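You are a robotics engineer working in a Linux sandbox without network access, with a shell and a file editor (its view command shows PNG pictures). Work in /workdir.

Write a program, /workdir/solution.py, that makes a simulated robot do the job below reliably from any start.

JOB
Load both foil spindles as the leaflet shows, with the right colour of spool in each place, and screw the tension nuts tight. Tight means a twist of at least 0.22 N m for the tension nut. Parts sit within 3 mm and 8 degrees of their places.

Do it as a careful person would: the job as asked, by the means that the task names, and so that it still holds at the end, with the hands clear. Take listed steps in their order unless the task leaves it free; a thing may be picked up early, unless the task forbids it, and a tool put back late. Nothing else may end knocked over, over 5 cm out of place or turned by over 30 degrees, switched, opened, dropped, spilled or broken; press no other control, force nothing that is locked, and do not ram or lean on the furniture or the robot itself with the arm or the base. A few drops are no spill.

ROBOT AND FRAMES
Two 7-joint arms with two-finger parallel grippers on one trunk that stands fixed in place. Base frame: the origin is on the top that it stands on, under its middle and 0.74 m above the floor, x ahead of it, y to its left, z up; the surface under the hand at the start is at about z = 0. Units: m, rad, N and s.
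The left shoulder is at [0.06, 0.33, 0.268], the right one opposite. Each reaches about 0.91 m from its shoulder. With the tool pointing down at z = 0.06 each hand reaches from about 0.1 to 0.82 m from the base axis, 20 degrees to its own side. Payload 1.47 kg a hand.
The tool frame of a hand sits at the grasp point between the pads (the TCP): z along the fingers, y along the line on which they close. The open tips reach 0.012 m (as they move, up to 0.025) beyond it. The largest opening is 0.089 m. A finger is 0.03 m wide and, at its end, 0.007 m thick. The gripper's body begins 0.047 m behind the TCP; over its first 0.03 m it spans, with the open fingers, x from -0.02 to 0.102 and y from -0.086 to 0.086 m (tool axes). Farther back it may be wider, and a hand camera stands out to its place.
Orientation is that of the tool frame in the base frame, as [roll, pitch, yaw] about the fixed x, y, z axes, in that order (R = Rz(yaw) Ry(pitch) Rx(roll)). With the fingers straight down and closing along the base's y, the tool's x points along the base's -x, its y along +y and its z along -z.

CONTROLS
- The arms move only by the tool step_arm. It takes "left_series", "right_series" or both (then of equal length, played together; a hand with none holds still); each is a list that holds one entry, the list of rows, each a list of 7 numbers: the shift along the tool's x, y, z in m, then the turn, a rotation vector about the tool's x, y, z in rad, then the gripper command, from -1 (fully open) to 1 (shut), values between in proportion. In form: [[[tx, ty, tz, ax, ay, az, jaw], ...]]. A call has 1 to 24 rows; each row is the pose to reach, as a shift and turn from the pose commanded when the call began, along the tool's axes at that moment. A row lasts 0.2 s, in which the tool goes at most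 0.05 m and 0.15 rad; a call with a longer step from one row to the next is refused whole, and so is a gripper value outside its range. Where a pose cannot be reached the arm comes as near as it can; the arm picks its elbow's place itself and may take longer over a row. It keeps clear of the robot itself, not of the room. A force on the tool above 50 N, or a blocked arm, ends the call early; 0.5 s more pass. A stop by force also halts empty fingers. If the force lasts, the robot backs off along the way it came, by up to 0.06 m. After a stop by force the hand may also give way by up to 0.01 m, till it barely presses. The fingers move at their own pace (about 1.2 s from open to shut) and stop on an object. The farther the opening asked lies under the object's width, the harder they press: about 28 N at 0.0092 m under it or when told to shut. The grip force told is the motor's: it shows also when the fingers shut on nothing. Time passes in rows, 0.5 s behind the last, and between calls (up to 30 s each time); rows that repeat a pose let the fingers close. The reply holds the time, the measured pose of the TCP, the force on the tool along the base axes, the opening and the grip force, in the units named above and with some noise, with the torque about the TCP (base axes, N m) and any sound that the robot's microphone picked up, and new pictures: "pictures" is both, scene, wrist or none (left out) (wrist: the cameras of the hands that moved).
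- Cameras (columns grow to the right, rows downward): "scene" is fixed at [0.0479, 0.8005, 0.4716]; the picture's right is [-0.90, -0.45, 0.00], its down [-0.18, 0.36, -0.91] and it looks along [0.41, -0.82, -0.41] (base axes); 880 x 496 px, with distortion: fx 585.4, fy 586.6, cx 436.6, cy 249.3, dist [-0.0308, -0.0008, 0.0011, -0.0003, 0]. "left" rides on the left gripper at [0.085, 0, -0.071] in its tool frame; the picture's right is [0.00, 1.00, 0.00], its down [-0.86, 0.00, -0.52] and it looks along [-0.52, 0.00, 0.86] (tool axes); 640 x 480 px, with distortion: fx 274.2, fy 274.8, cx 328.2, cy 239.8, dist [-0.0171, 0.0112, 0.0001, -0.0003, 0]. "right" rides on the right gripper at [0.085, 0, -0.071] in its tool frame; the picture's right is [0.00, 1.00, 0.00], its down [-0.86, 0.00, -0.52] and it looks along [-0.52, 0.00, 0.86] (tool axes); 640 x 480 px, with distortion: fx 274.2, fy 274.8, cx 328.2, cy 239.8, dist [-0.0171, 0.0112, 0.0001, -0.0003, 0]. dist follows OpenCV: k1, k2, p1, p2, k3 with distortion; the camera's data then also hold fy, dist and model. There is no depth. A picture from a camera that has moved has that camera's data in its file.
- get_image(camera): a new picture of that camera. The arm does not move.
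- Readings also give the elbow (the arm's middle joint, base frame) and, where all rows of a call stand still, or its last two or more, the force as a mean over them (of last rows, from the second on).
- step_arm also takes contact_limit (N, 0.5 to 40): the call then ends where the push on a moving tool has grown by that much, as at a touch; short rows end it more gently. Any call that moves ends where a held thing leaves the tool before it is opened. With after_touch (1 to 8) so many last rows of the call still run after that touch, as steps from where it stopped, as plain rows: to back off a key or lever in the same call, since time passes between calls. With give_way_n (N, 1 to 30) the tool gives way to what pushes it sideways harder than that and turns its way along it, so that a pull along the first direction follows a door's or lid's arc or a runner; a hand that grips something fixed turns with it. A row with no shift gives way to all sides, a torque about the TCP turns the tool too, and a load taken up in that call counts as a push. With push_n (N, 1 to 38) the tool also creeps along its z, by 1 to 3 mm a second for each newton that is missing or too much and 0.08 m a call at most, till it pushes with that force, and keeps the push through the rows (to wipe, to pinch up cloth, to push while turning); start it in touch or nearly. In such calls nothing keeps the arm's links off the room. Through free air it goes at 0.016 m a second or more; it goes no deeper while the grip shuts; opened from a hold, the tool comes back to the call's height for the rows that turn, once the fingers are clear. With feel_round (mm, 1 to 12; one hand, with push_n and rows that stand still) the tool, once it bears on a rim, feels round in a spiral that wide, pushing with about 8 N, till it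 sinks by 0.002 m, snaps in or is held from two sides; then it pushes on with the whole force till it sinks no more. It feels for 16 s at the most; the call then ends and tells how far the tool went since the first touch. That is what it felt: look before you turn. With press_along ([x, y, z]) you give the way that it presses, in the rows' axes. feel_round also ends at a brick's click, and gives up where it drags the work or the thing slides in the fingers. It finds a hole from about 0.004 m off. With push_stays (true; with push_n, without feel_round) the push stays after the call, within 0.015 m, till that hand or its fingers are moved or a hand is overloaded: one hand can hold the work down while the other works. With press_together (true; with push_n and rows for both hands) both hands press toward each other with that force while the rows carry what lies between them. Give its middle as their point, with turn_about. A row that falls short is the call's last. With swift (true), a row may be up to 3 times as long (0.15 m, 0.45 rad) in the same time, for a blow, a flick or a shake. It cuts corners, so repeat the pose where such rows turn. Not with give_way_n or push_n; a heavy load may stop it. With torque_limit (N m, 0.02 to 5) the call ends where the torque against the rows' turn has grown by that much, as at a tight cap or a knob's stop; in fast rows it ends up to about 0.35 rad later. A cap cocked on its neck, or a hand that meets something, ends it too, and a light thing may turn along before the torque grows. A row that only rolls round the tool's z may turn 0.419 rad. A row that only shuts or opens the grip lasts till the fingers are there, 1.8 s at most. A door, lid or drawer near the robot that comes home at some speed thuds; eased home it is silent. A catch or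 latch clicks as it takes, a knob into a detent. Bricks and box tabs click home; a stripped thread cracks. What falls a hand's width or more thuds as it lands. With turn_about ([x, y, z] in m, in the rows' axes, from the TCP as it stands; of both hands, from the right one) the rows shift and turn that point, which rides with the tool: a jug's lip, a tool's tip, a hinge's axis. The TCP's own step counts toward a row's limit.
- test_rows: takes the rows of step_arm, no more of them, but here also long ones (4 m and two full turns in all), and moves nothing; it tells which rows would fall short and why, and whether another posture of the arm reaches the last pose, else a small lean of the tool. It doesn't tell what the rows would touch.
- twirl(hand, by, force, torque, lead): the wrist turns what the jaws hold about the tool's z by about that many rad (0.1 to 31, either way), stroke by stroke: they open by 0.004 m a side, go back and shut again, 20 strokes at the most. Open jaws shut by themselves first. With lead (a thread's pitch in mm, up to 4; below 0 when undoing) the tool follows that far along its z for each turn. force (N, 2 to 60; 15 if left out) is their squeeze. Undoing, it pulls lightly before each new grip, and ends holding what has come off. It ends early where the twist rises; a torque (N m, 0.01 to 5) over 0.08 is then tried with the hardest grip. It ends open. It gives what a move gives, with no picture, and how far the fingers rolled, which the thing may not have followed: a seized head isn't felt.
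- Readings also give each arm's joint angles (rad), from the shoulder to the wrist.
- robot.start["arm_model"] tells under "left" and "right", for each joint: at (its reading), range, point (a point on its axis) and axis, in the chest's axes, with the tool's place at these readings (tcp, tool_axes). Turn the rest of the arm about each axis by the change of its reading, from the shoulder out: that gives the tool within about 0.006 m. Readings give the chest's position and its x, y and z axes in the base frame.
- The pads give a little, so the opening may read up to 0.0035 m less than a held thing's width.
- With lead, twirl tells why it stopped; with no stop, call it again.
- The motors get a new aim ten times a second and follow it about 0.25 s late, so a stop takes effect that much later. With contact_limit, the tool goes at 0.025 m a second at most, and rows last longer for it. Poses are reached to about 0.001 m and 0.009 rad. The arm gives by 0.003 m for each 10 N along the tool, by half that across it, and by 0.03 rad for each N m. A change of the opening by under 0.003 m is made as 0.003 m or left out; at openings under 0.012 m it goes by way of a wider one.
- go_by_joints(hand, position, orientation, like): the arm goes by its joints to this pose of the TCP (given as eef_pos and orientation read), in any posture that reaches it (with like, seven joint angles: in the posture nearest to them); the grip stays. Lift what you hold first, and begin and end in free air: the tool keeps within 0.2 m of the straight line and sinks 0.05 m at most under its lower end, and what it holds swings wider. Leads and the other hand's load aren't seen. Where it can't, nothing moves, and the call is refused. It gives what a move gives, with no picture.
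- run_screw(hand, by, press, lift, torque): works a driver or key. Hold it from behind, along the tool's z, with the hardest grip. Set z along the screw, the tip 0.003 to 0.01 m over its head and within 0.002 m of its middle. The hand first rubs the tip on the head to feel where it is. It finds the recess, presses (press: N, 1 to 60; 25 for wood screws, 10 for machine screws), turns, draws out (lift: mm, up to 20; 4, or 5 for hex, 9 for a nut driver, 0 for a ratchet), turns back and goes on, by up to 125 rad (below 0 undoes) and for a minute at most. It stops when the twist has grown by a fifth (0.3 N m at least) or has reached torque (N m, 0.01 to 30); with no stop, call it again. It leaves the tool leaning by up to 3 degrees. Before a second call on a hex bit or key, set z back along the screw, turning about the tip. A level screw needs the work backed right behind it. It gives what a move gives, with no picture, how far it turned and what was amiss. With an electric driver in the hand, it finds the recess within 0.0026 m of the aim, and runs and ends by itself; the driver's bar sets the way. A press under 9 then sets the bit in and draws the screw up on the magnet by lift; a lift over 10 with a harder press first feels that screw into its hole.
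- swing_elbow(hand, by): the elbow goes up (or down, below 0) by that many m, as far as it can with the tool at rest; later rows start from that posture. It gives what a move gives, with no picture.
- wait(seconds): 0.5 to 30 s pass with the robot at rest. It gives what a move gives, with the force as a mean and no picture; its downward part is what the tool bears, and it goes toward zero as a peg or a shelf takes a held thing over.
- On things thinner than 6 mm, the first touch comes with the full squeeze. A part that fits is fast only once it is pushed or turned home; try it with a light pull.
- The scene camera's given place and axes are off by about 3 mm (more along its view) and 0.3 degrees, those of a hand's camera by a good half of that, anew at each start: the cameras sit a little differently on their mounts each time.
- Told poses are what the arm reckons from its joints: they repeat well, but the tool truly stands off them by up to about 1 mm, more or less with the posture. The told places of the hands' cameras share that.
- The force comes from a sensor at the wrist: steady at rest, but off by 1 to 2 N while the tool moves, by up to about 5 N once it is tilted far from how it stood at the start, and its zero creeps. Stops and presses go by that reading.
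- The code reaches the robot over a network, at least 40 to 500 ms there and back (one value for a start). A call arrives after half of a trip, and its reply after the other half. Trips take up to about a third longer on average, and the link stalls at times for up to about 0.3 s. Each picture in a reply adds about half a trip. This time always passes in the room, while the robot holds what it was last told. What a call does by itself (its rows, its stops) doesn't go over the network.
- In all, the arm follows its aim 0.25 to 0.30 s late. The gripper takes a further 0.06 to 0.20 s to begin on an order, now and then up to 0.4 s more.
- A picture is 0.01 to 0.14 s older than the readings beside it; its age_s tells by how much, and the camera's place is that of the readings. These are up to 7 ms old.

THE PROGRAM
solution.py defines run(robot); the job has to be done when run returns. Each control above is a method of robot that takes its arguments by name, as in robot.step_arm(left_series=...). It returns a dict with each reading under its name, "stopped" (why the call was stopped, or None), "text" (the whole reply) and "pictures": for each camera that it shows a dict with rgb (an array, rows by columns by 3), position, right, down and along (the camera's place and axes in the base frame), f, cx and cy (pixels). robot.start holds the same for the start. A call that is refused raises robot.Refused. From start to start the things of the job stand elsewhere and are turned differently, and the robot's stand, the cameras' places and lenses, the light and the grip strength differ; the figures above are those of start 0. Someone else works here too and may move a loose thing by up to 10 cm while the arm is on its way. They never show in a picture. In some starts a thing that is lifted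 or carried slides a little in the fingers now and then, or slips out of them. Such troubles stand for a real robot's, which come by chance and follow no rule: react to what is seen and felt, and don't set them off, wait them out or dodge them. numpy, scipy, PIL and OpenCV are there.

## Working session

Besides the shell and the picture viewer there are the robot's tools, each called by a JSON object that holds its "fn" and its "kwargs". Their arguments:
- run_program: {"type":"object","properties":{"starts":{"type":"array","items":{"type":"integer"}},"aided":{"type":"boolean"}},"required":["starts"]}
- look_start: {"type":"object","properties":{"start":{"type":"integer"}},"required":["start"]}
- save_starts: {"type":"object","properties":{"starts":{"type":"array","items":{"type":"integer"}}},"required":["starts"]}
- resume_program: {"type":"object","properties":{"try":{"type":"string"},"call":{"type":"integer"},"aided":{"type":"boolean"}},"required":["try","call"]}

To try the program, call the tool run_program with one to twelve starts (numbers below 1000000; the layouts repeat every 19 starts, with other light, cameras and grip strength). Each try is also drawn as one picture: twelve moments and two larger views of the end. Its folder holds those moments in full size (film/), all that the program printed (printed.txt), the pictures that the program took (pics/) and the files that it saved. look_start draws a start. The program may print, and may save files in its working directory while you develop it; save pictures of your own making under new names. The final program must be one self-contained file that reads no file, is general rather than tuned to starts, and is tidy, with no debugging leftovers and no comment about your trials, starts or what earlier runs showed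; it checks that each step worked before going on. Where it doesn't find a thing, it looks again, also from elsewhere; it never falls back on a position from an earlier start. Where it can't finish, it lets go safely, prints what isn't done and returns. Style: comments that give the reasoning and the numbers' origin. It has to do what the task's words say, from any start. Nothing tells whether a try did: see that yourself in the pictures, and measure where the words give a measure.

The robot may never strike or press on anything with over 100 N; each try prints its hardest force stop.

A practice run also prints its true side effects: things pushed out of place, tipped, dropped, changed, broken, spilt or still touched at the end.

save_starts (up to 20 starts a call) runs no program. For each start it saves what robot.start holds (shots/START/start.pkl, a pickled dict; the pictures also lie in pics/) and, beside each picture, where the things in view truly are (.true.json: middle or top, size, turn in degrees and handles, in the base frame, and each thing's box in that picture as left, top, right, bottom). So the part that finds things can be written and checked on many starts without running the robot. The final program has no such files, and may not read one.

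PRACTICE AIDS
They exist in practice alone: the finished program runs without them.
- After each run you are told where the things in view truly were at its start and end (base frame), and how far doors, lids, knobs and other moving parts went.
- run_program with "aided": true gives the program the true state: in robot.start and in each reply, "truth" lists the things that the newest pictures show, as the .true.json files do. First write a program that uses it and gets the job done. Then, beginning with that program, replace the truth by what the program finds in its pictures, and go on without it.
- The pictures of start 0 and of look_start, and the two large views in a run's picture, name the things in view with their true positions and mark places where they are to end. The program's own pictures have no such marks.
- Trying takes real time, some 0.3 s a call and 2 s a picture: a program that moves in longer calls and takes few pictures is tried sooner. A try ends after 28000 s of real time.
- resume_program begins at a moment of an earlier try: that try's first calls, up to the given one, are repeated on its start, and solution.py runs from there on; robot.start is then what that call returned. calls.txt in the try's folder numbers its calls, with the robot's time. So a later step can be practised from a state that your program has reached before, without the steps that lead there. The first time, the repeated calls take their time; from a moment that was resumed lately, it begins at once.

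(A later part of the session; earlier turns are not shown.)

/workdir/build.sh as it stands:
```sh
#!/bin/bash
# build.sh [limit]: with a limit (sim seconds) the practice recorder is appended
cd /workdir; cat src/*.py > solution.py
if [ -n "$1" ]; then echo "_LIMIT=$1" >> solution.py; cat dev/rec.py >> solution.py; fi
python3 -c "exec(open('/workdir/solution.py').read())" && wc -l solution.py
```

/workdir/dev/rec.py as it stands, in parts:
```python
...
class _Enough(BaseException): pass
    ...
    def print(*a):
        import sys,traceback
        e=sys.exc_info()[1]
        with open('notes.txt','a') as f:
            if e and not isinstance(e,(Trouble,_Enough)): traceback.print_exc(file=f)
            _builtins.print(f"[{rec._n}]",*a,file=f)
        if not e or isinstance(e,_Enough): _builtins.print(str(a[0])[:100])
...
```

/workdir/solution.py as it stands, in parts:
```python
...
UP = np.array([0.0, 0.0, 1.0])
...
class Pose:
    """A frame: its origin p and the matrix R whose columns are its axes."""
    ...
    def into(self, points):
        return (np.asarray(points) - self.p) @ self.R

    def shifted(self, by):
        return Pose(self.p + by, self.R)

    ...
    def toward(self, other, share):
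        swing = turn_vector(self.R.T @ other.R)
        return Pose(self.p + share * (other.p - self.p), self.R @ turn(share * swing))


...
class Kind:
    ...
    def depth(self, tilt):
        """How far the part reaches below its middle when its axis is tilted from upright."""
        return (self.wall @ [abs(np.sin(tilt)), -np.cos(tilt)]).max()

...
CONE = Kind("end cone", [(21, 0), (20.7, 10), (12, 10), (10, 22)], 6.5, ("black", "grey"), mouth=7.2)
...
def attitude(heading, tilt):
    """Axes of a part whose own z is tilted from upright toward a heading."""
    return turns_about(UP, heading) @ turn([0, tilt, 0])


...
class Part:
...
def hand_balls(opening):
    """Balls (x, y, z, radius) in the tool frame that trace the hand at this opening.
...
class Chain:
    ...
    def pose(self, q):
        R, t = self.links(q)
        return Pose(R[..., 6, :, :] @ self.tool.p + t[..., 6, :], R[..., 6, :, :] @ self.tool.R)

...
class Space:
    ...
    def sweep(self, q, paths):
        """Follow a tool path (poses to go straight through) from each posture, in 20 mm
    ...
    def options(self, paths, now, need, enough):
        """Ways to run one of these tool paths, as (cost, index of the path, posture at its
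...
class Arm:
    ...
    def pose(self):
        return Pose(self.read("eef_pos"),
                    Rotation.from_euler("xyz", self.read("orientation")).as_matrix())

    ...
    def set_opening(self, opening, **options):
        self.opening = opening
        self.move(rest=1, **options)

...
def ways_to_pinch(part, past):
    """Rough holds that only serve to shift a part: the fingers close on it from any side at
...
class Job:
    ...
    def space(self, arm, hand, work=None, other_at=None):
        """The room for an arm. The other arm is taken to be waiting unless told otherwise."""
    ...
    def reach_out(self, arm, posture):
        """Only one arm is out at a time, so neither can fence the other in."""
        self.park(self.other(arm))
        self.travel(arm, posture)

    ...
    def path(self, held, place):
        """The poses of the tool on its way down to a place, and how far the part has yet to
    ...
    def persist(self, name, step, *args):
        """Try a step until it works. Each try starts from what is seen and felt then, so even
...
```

View /workdir/dev/ends_036.png

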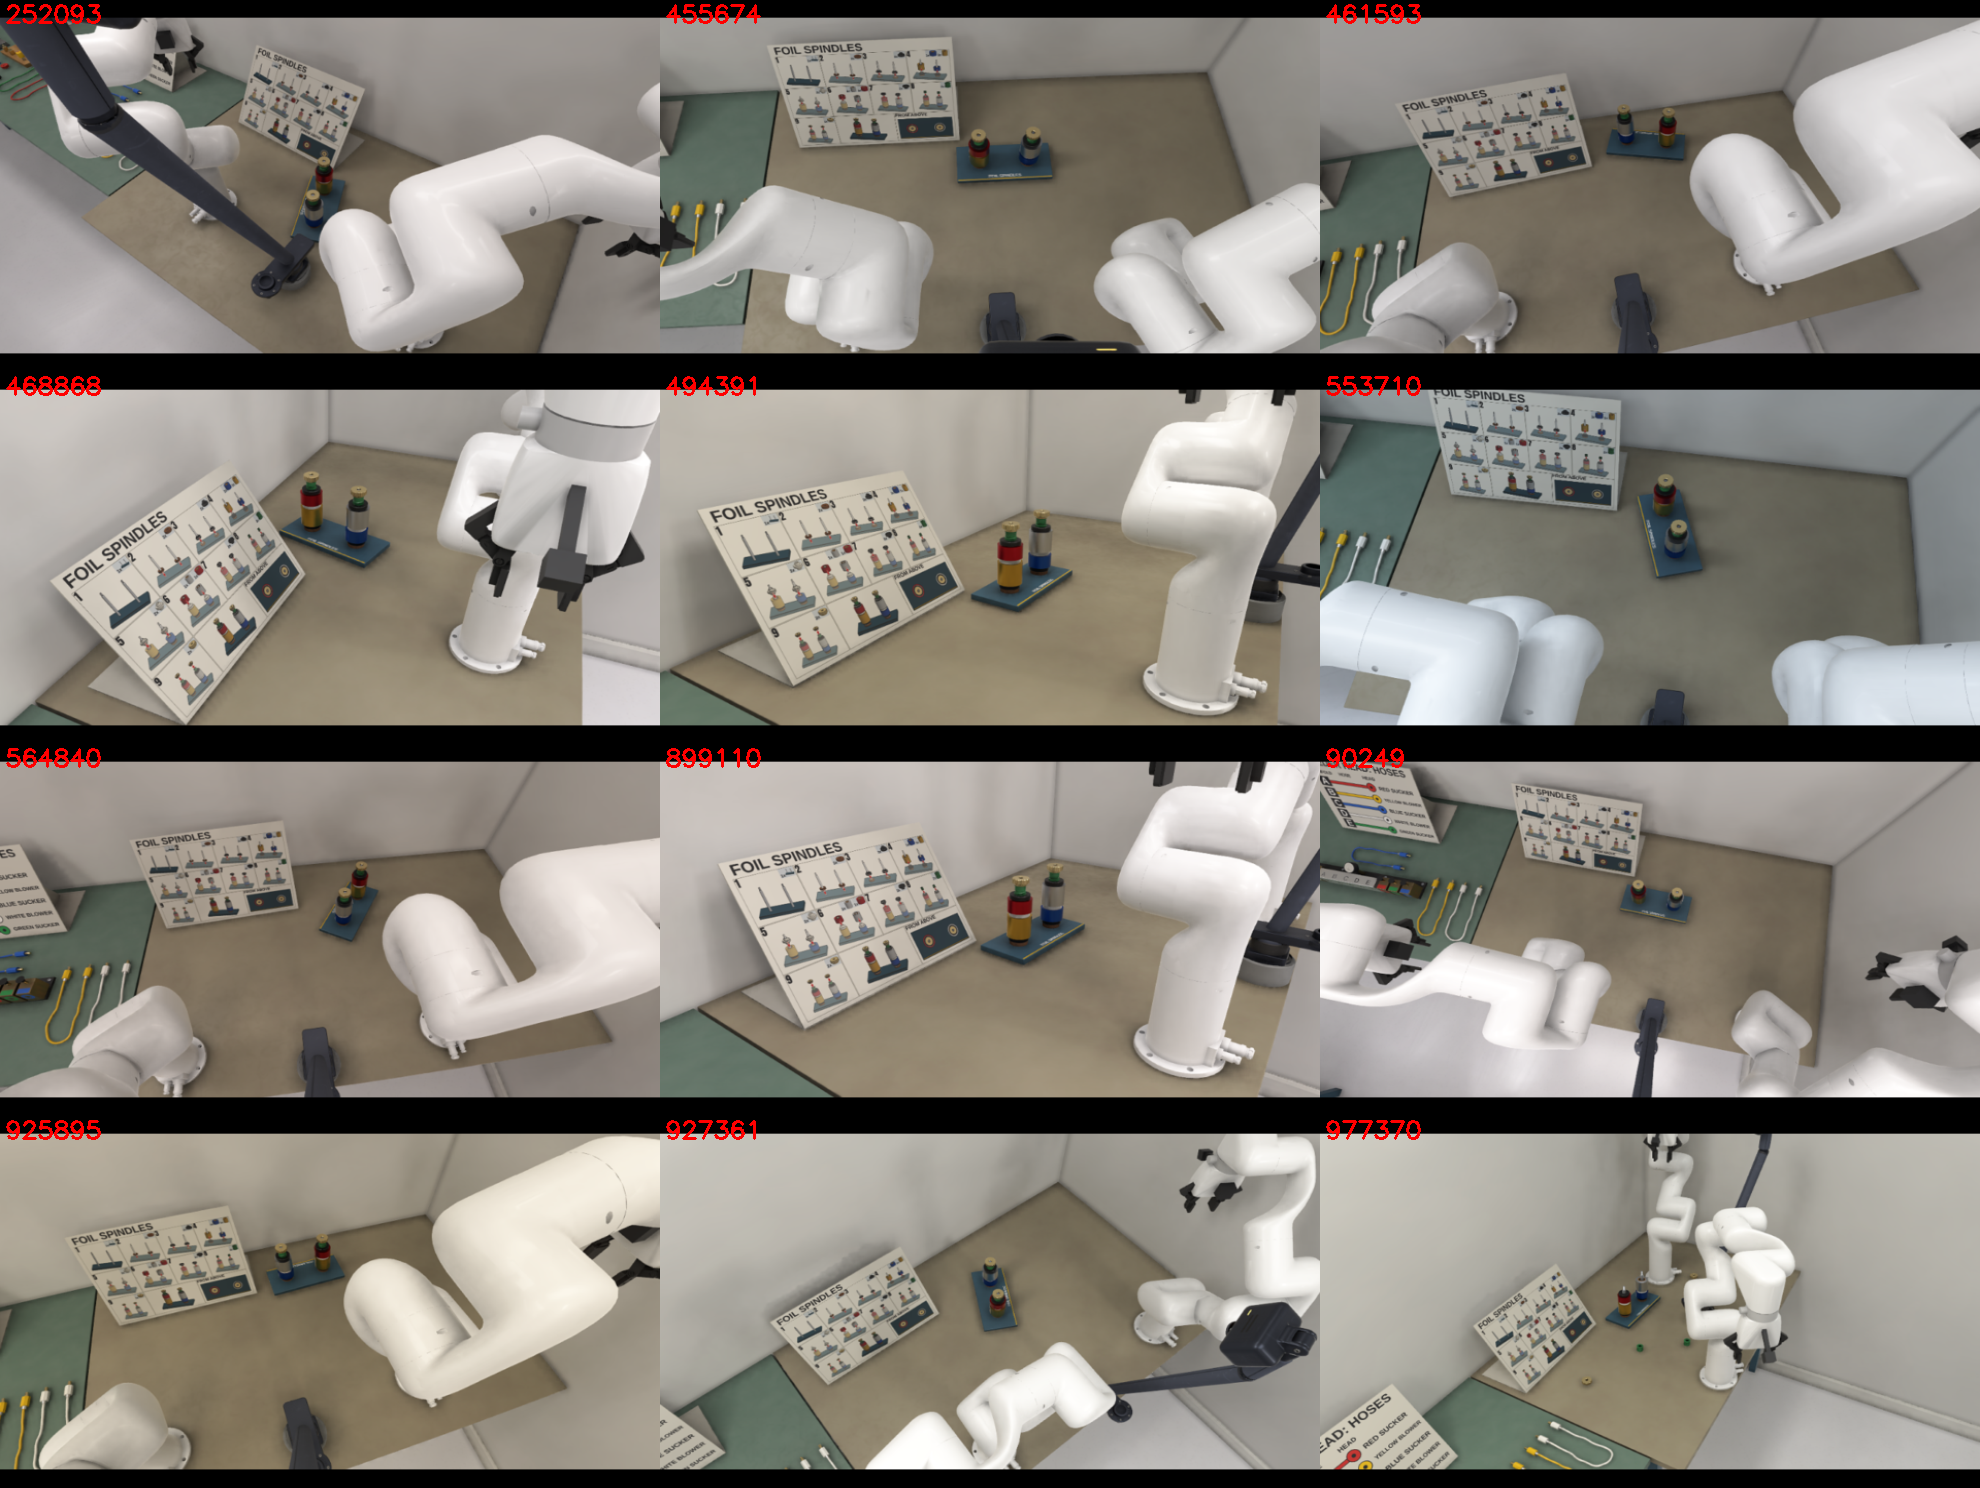

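```bash
cd /workdir && cat src/*.py > solution.py && cat >> solution.py <<'E'

def run(robot):
    job=Job(robot); job.persist('s',job.first_survey); room=job.room
    tilt=np.radians(132); keep=list(room.loose)
    for where,head in (((-0.054,-0.037),-20),((0.0,0.068),0),((0.05,0.05),130),((0.135,0.314),90)):
        room.loose=[]
        part=Part(CONE,Pose(np.array([*where,CONE.depth(tilt)]),attitude(np.radians(head),tilt)))
        hand=np.r_[hand_balls(0.06),hand_balls(0.02)]; best=None
        for (held,places),arm in product(ways_to_pinch(part,-0.004),job.arms):
            paths=[job.path(held,p)[0] for p in places]
            sp=job.space(arm,hand,part.pose.p); o=sp.options(paths,arm.joints,-0.02,0.016)
            if o:
                c=sp.sweep(np.array([q for _,_,q in o]),[paths[i] for _,i,_ in o]); k=c.argmax()
                if not best or c[k]>best[0]: best=(c[k],arm,o[k][2],paths[o[k][1]])
        room.loose=keep; c,arm,q,(top,low)=best
        print(where,arm.side,'half gap %.1f'%(c*1000),low.p.round(3),low.R[:,2].round(2))
        try:
            arm.set_opening(0.06); job.reach_out(arm,q)
        except Trouble as t:
            print(t); continue
        fwd=-np.cross(low.R[:,1],UP)
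        for d in (-0.03,-0.02,-0.01,0,0.01,0.02):
            rows=[[*map(float,arm.aim.into(arm.aim.toward(low.shifted(d*fwd),s).p)),0,0,0,-0.35] for s in np.linspace(0.1,1,10)]
            r=robot.test_rows(**{arm.side+'_series':[rows]}); print('  ',d,r['text'][:150].replace('\n',' '))
E
```

```text
(no output)
```

{"fn": "run_program", "kwargs": {"starts": [29], "aided": true}}

```text
start 29: the program ran to its end; ended at 187 s after 90 calls; force stops 0; side effects: none; picture: runs/037_start29/film.png
truly, at the start (base frame, m): spindle stand middle [0.231, -0.129, 0.085], turned -138.0 degrees; brake disc middle [0.137, -0.077, 0.005], turned -1.0 degrees; end cone middle [0.17, 0.036, 0.011], turned 161.0 degrees; wide foil spool middle [0.25, -0.403, 0.025], turned -38.0 degrees; double cone middle [0.218, 0.163, 0.017], turned -76.0 degrees; narrow foil spool middle [0.393, 0.137, 0.015], turned -121.0 degrees; end cone middle [0.353, 0.206, 0.011], turned -160.0 degrees; tension spring middle [0.101, 0.134, 0.01], turned 129.0 degrees; end cone middle [0.062, 0.084, 0.011], turned 139.0 degrees; narrow foil spool middle [0.037, -0.196, 0.015], turned 81.0 degrees; double cone middle [-0.135, -0.344, 0.017], turned -56.0 degrees; wide foil spool middle [0.323, 0.081, 0.025], turned 67.0 degrees; tension spring middle [-0.134, -0.015, 0.01], turned -112.0 degrees; tension nut middle [0.489, 0.232, 0.008], turned 21.0 degrees; tension nut middle [-0.082, -0.288, 0.008], turned -149.0 degrees; spindle leaflet middle [0.61, 0.012, 0.133], turned -134.0 degrees
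truly, at the end (base frame, m): spindle stand middle [0.231, -0.129, 0.085], turned -138.0 degrees; brake disc middle [0.137, -0.077, 0.005], turned -1.0 degrees; end cone middle [0.17, 0.036, 0.011], turned 161.0 degrees; wide foil spool middle [0.25, -0.403, 0.025], turned -38.0 degrees; narrow foil spool middle [0.393, 0.137, 0.015], turned -121.0 degrees; end cone middle [0.353, 0.206, 0.011], turned -160.0 degrees; tension spring middle [0.101, 0.134, 0.01], turned 129.0 degrees; brake disc middle [-0.026, -0.112, 0.005], turned -110.0 degrees; end cone middle [0.062, 0.084, 0.011], turned 139.0 degrees; narrow foil spool middle [0.037, -0.196, 0.015], turned 81.0 degrees; double cone middle [-0.135, -0.344, 0.017], turned -56.0 degrees; wide foil spool middle [0.323, 0.081, 0.025], turned 67.0 degrees; end cone middle [-0.138, -0.109, 0.011], turned -121.0 degrees; tension spring middle [-0.134, -0.015, 0.01], turned -112.0 degrees; tension nut middle [0.489, 0.232, 0.008], turned 21.0 degrees; tension nut middle [-0.082, -0.288, 0.008], turned -149.0 degrees
(-0.054, -0.037) right half gap 4.0 [-0.071 -0.066  0.029] [ 0.42  0.73 -0.53]
   -0.03 every row is in reach
   -0.02 every row is in reach
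   -0.01 every row is in reach
   0 every row is in reach
   0.01 every row is in reach
   0.02 right hand would fall short: row 9, 10 (row 9: the arm would meet the robot's body; short by 0.006 m and 0.0 rad; no clear posture reaches the last po
(0.0, 0.068) left half gap 7.3 [-0.016  0.096  0.031] [ 0.38 -0.65 -0.66]
no free way for the left arm
(0.05, 0.05) left half gap 9.7 [0.073 0.073 0.029] [-0.6  -0.6  -0.53]
   -0.03 every row is in reach
   -0.02 every row is in reach
   -0.01 every row is in reach
   0 every row is in reach
   0.01 every row is in reach
   0.02 every row is in reach
(0.135, 0.314) left half gap 15.7 [0.167 0.305 0.029] [-0.82  0.22 -0.53]
   -0.03 every row is in reach
   -0.02 every row is in reach
   -0.01 every row is in reach
   0 every row is in reach
   0.01 every row is in reach
   0.02 left hand would fall short: row 8, 9, 10 (row 8: the arm would meet the robot's body; short by 0.005 m and 0.0 rad; no clear posture reaches the last
```

```bash
cd /workdir && ./build.sh && cmp solution.py dev/solution_v036.py && echo restored
```

```text
2070 solution.py
restored
```

```bash
cd /workdir && ls && ls src dev | head -200 && wc -l solution.py && cmp solution.py dev/solution_v036.py && echo same
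```

```text
build.sh
dev
pics
runs
shots
solution.py
src
start0
dev:
a.png
b.png
build_inject.sh
cam.py
collect.py
crops.py
data.py
dry.py
dryall.sh
ends.py
ends_036.png
exp1.py
exp2.py
exp3.py
exp4.py
exp_common.py
exp_model.py
exp_nut.py
fits.py
inject.py
leaf0.png
lib.py
lib0.py
lowers.py
m0.png
m1.png
mont.py
nolog.py
notes.sh
plot.py
rec.py
replay.py
rooms.pkl
rooms.py
rows.pkl
show.py
show2.py
solution_v025.py
solution_v028.py
solution_v030.py
solution_v036.py
sub.py
summ.py
summ2.py
t.py
t10.py
t100.py
t101.py
t102.py
t11.py
t12.py
t13.py
t14.py
t15.py
t16.py
t17.py
t18.py
t19.py
t2.py
t20.py
t21.py
t22.py
t23.py
t24.py
t25.py
t26.py
t27.py
t28.py
t29.py
t3.py
t30.py
t31.py
t32.py
t33.py
t4.py
t40.py
t41.py
t42.py
t43.py
t44.py
t45.py
t46.py
t5.py
t50.py
t51.py
t52.py
t53.py
t54.py
t55.py
t56.py
t57.py
t58.py
t59.py
t6.py
t60.py
t61.py
t7.py
t70.py
t71.py
t72.py
t73.py
t74.py
t75.py
t76.py
t77.py
t78.py
t79.py
t8.py
t80.py
t81.py
t82.py
t83.py
t84.py
t85.py
t86.py
t87.py
t88.py
t89.py
t9.py
t90.py
t91.py
t92.py
t93.py
t94.py
t95.py
t96.py
t97.py
t98.py
t99.py
truths.pkl
vis.py
worlds.pkl

src:
00_head.py
10_geometry.py
20_things.py
30_view.py
35_find.py
40_arm.py
50_control.py
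55_holds.py
60_job.py
2070 solution.py
same
```

```bash
cd /workdir && grep -n "def plan_pinch" -A75 solution.py | head -220
```

```text
1714:    def plan_pinch(self, part, shift):
1715-        """The best way to pinch a part and draw it by this shift, or None. The fingers must be
1716-        free when nearly shut too, so that they catch nothing else. Only where there is no
1717-        room for their whole width do they take it by their edges."""
1718-        hand, ways = np.r_[hand_balls(2 * part.kind.radius + SLACK), hand_balls(0.02)], []
1719-        for past in (PAD_HALF, 0.006):
1720-            for (held, places), arm in product(ways_to_pinch(part, past), self.arms):
1721-                paths = [(top, low, low.shifted(shift), low.shifted(shift + HOVER * UP))
1722-                         for (top, low), _ in (self.path(held, place) for place in places)]
1723-                ways += self.ways_down(arm, self.space(arm, hand, part.pose.p), held, places, paths, arm.joints)
1724-            if ways:
1725-                return min(ways, key=COST)
1726-        return None
1727-
1728-    # ---- Taking and leaving ----
1729-
1730-    def check_grip(self, arm):
1731-        if arm.held and not arm.grips(arm.held.kind):
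1732-            kind, arm.held, self.last_seen = arm.held.kind, None, arm.pose.p
1733-            self.room.tumbled.add(kind)
1734-            arm.set_opening(2 * kind.radius + SLACK)
1735-            raise Trouble(f"the {kind.name} is not in the fingers")
1736-
1737-    def go_over(self, approach):
1738-        """Bring the hand to the top of an approach, and look from there."""
1739-        self.tried.append(approach.posture)
1740-        self.reach_out(approach.arm, approach.posture)
1741-        return self.look(approach.arm)
1742-
1743-    def confirm(self, arm, held, place):
1744-        """The two ends of the way down to a place that has just been measured, if the arm
1745-        can go that way from here."""
1746-        path, fall = self.path(held, place)
1747-        clearance = self.work_space(arm, held, place).sweep(arm.joints[None], [path[-2:]])[0]
1748-        if clearance < 0 or fall > 1.2 * LONGEST_FALL:
1749-            raise Trouble(f"the way down for the {held.kind.name} is not free")
1750-        return path[-2:]
1751-
1752-    @staticmethod
1753-    def descend(arm, kind, top, low, slack=SLACK):
1754-        """Bring the open fingers down round a part. Where they meet something, or the robot
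1755-        keeps the arm from going all the way, they go back up."""
1756-        arm.opening = 2 * kind.radius + slack
1757-        arm.move(top)
1758-        if not arm.move(low, step=0.005, contact_limit=TOUCH) or norm(arm.pose.p - low.p) > 0.004:
1759-            arm.move(top, step=0.02)
1760-            raise Trouble(f"the fingers did not get down to the {kind.name}")
1761-
1762-    def pick(self, approach):
1763-        arm, held, kind, room = approach.arm, approach.held, approach.held.kind, self.room
1764-        self.last_seen = approach.place.p
1765-        above = self.go_over(approach)
1766-        self.misses += 1
1767-        part = room.find_again(above, kind, approach.place)
1768-        if not part:
1769-            raise Trouble(f"the {kind.name} is not as it was seen before")
1770-        top, low = self.confirm(arm, held, part.pose)
1771-        self.descend(arm, kind, top, low)
1772-        try:
1773-            middle = self.between_fingers(arm, part, above.camera.p)
1774-            if norm(middle - part.pose.p) > 0.0015:
1775-                arm.move(low.shifted((middle - part.pose.p) * [1, 1, 0]), contact_limit=TOUCH)
1776-            middle = arm.pose.into(middle) * [1, 0, 1]      # shutting centres it
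1777-            arm.set_opening(0)
1778-            room.loose.remove(part)
1779-            arm.held, self.regrip = Part(kind, Pose(middle, held.pose.R)), False
1780-            self.check_grip(arm)
1781-        finally:
1782-            arm.move(top, step=0.02)
1783-        self.misses = 0
1784-        self.check_grip(arm)
1785-
1786-    def between_fingers(self, arm, part, first_eye):
1787-        """Where a part is, seen just before the fingers shut. A level look tells no distance
1788-        by itself, but it tells where on the first look's line of sight the part lies."""
1789-        view, sideways = self.look(arm), arm.pose.R[:, 1]
```

```bash
cd /workdir && cat dev/t102.py; echo ------; cat dev/t91.py; echo -----; cat build.sh; echo ----; cat dev/sub.py
```

```text
from dry import *
sim,job=make(29); room=job.room
for a in job.arms: job.parking[a]=job.choose_parking(a); a.reply=sim.out(a,job.parking[a]); a.aim=a.pose
room.loose=[]
print([round(np.degrees(t)) for t in CONE.rests()],[round(CONE.depth(t),4) for t in CONE.rests()])
tilt=min(CONE.rests(),key=lambda t:abs(CONE.depth(t)-0.015))
part=Part(CONE,Pose(np.array([-0.054,-0.037,CONE.depth(tilt)]),attitude(np.radians(-20),tilt))); room.loose=[part]
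shift=job.way_out(part); print('shift',shift)
for name,hand in (('open',np.r_[hand_balls(0.06),hand_balls(0.02)]),('narrow',hand_balls(0.04)),('shut',hand_balls(0.0))):
  for past in (0.015,0.006,-0.004):
    out=[]
    for (held,places),arm in product(ways_to_pinch(part,past),job.arms):
        paths=[(top,low,low.shifted(shift)) for (top,low),_ in (job.path(held,p) for p in places)]
        sp=job.space(arm,hand,part.pose.p); o=sp.options(paths,arm.joints,-0.02,0.016)
        if o:
            c=sp.sweep(np.array([q for _,_,q in o]),[paths[i] for _,i,_ in o]); k=c.argmax(); T=paths[o[k][1]][1]
            out.append('%s lean%d %.1fmm'%(arm.side[0],np.degrees(np.arcsin(T.R[2,0])).round(),c[k]*1000))
    print(name,past,out,flush=True)
------
"""Monte Carlo: parts that roll until they meet something."""
from dry import *
from collections import Counter
C=Counter(); rng=np.random.default_rng(int(sys.argv[1])); t0=time.time()
while time.time()-t0<float(sys.argv[2]):
    n=int(rng.choice([k for k in range(20,39) if k!=28])); sim,job=make(n); room=job.room
    for a in job.arms: job.parking[a]=job.choose_parking(a); a.reply=sim.out(a,job.parking[a]); a.aim=a.pose
    S=list(seats()); k=rng.integers(16)
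    for s in S[:k+1]:
        p=next(p for p in room.loose if p.kind is s.kind); room.loose.remove(p)
        if s is not S[k]: room.stacks[s.spindle].append(Part(s.kind,Pose(room.foot(s.spindle)+s.height*UP,attitude(0,s.tilt))))
    seat=S[k]; kind=seat.kind; lying=[t for t in kind.rests() if not upright(t)]
    tilt=rng.choice(lying) if rng.random()<0.75 else rng.choice(kind.rests()[:1 if kind.two_way else 2])
    h=rng.uniform(0,2*np.pi); at=p.pose.p+rng.random()*(room.foot(seat.spindle)-p.pose.p); at[2]=kind.depth(tilt)
    sp=job.space(job.arms[0],None); solids=[*sp.solids,*sp.trunk,*sp.chain.column]
    gap=lambda at:np.array([s.distance(Pose(at,attitude(h,tilt)).out(kind.circles[:,:3])).min() for s in solids])
    if gap(at).min()<0: continue
    while gap(at).min()>0.001: at=at+max(gap(at).min()-0.0005,0.0005)*level(h+np.pi/2)
    if room.table.box.distance(at)>0: continue
    i=gap(at).argmin(); what=['wall','plate','leaflet'][i] if i<3 else 'part' if i<len(sp.solids) else 'robot'
    part=Part(kind,Pose(at,attitude(h,tilt))); room.loose.append(part); res=''
    for _ in range(3):
        if job.plan_pick([part],seat): res+='ok'; break
        a,shift=job.plan_draw(part)
        if not a: res+='stuck'; print(n,what,kind.name,round(np.degrees(tilt)),at.round(2),res,flush=True); break
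        res+='d'; part.pose=part.pose.shifted(shift)
    C[what,res]+=1
print(sorted(C.items()))
-----
#!/bin/bash
# build.sh [limit]: with a limit (sim seconds) the practice recorder is appended
cd /workdir; cat src/*.py > solution.py
if [ -n "$1" ]; then echo "_LIMIT=$1" >> solution.py; cat dev/rec.py >> solution.py; fi
python3 -c "exec(open('/workdir/solution.py').read())" && wc -l solution.py
----
def sub(f,a,b):
    f='/workdir/'+f if not f.startswith('/') else f
    s=open(f).read(); assert s.count(a)==1,(f,a,s.count(a)); open(f,'w').write(s.replace(a,b))
G,T,V,F,A,C,H,J=['src/%s.py'%n for n in '10_geometry 20_things 30_view 35_find 40_arm 50_control 55_holds 60_job'.split()]
def between(f,a,b,new):
    f='/workdir/'+f; s=open(f).read(); assert s.count(a)==1,(a,s.count(a)); i=s.index(a); j=s.index(b,i+1) if b else len(s); open(f,'w').write(s[:i]+new+s[j:])
```

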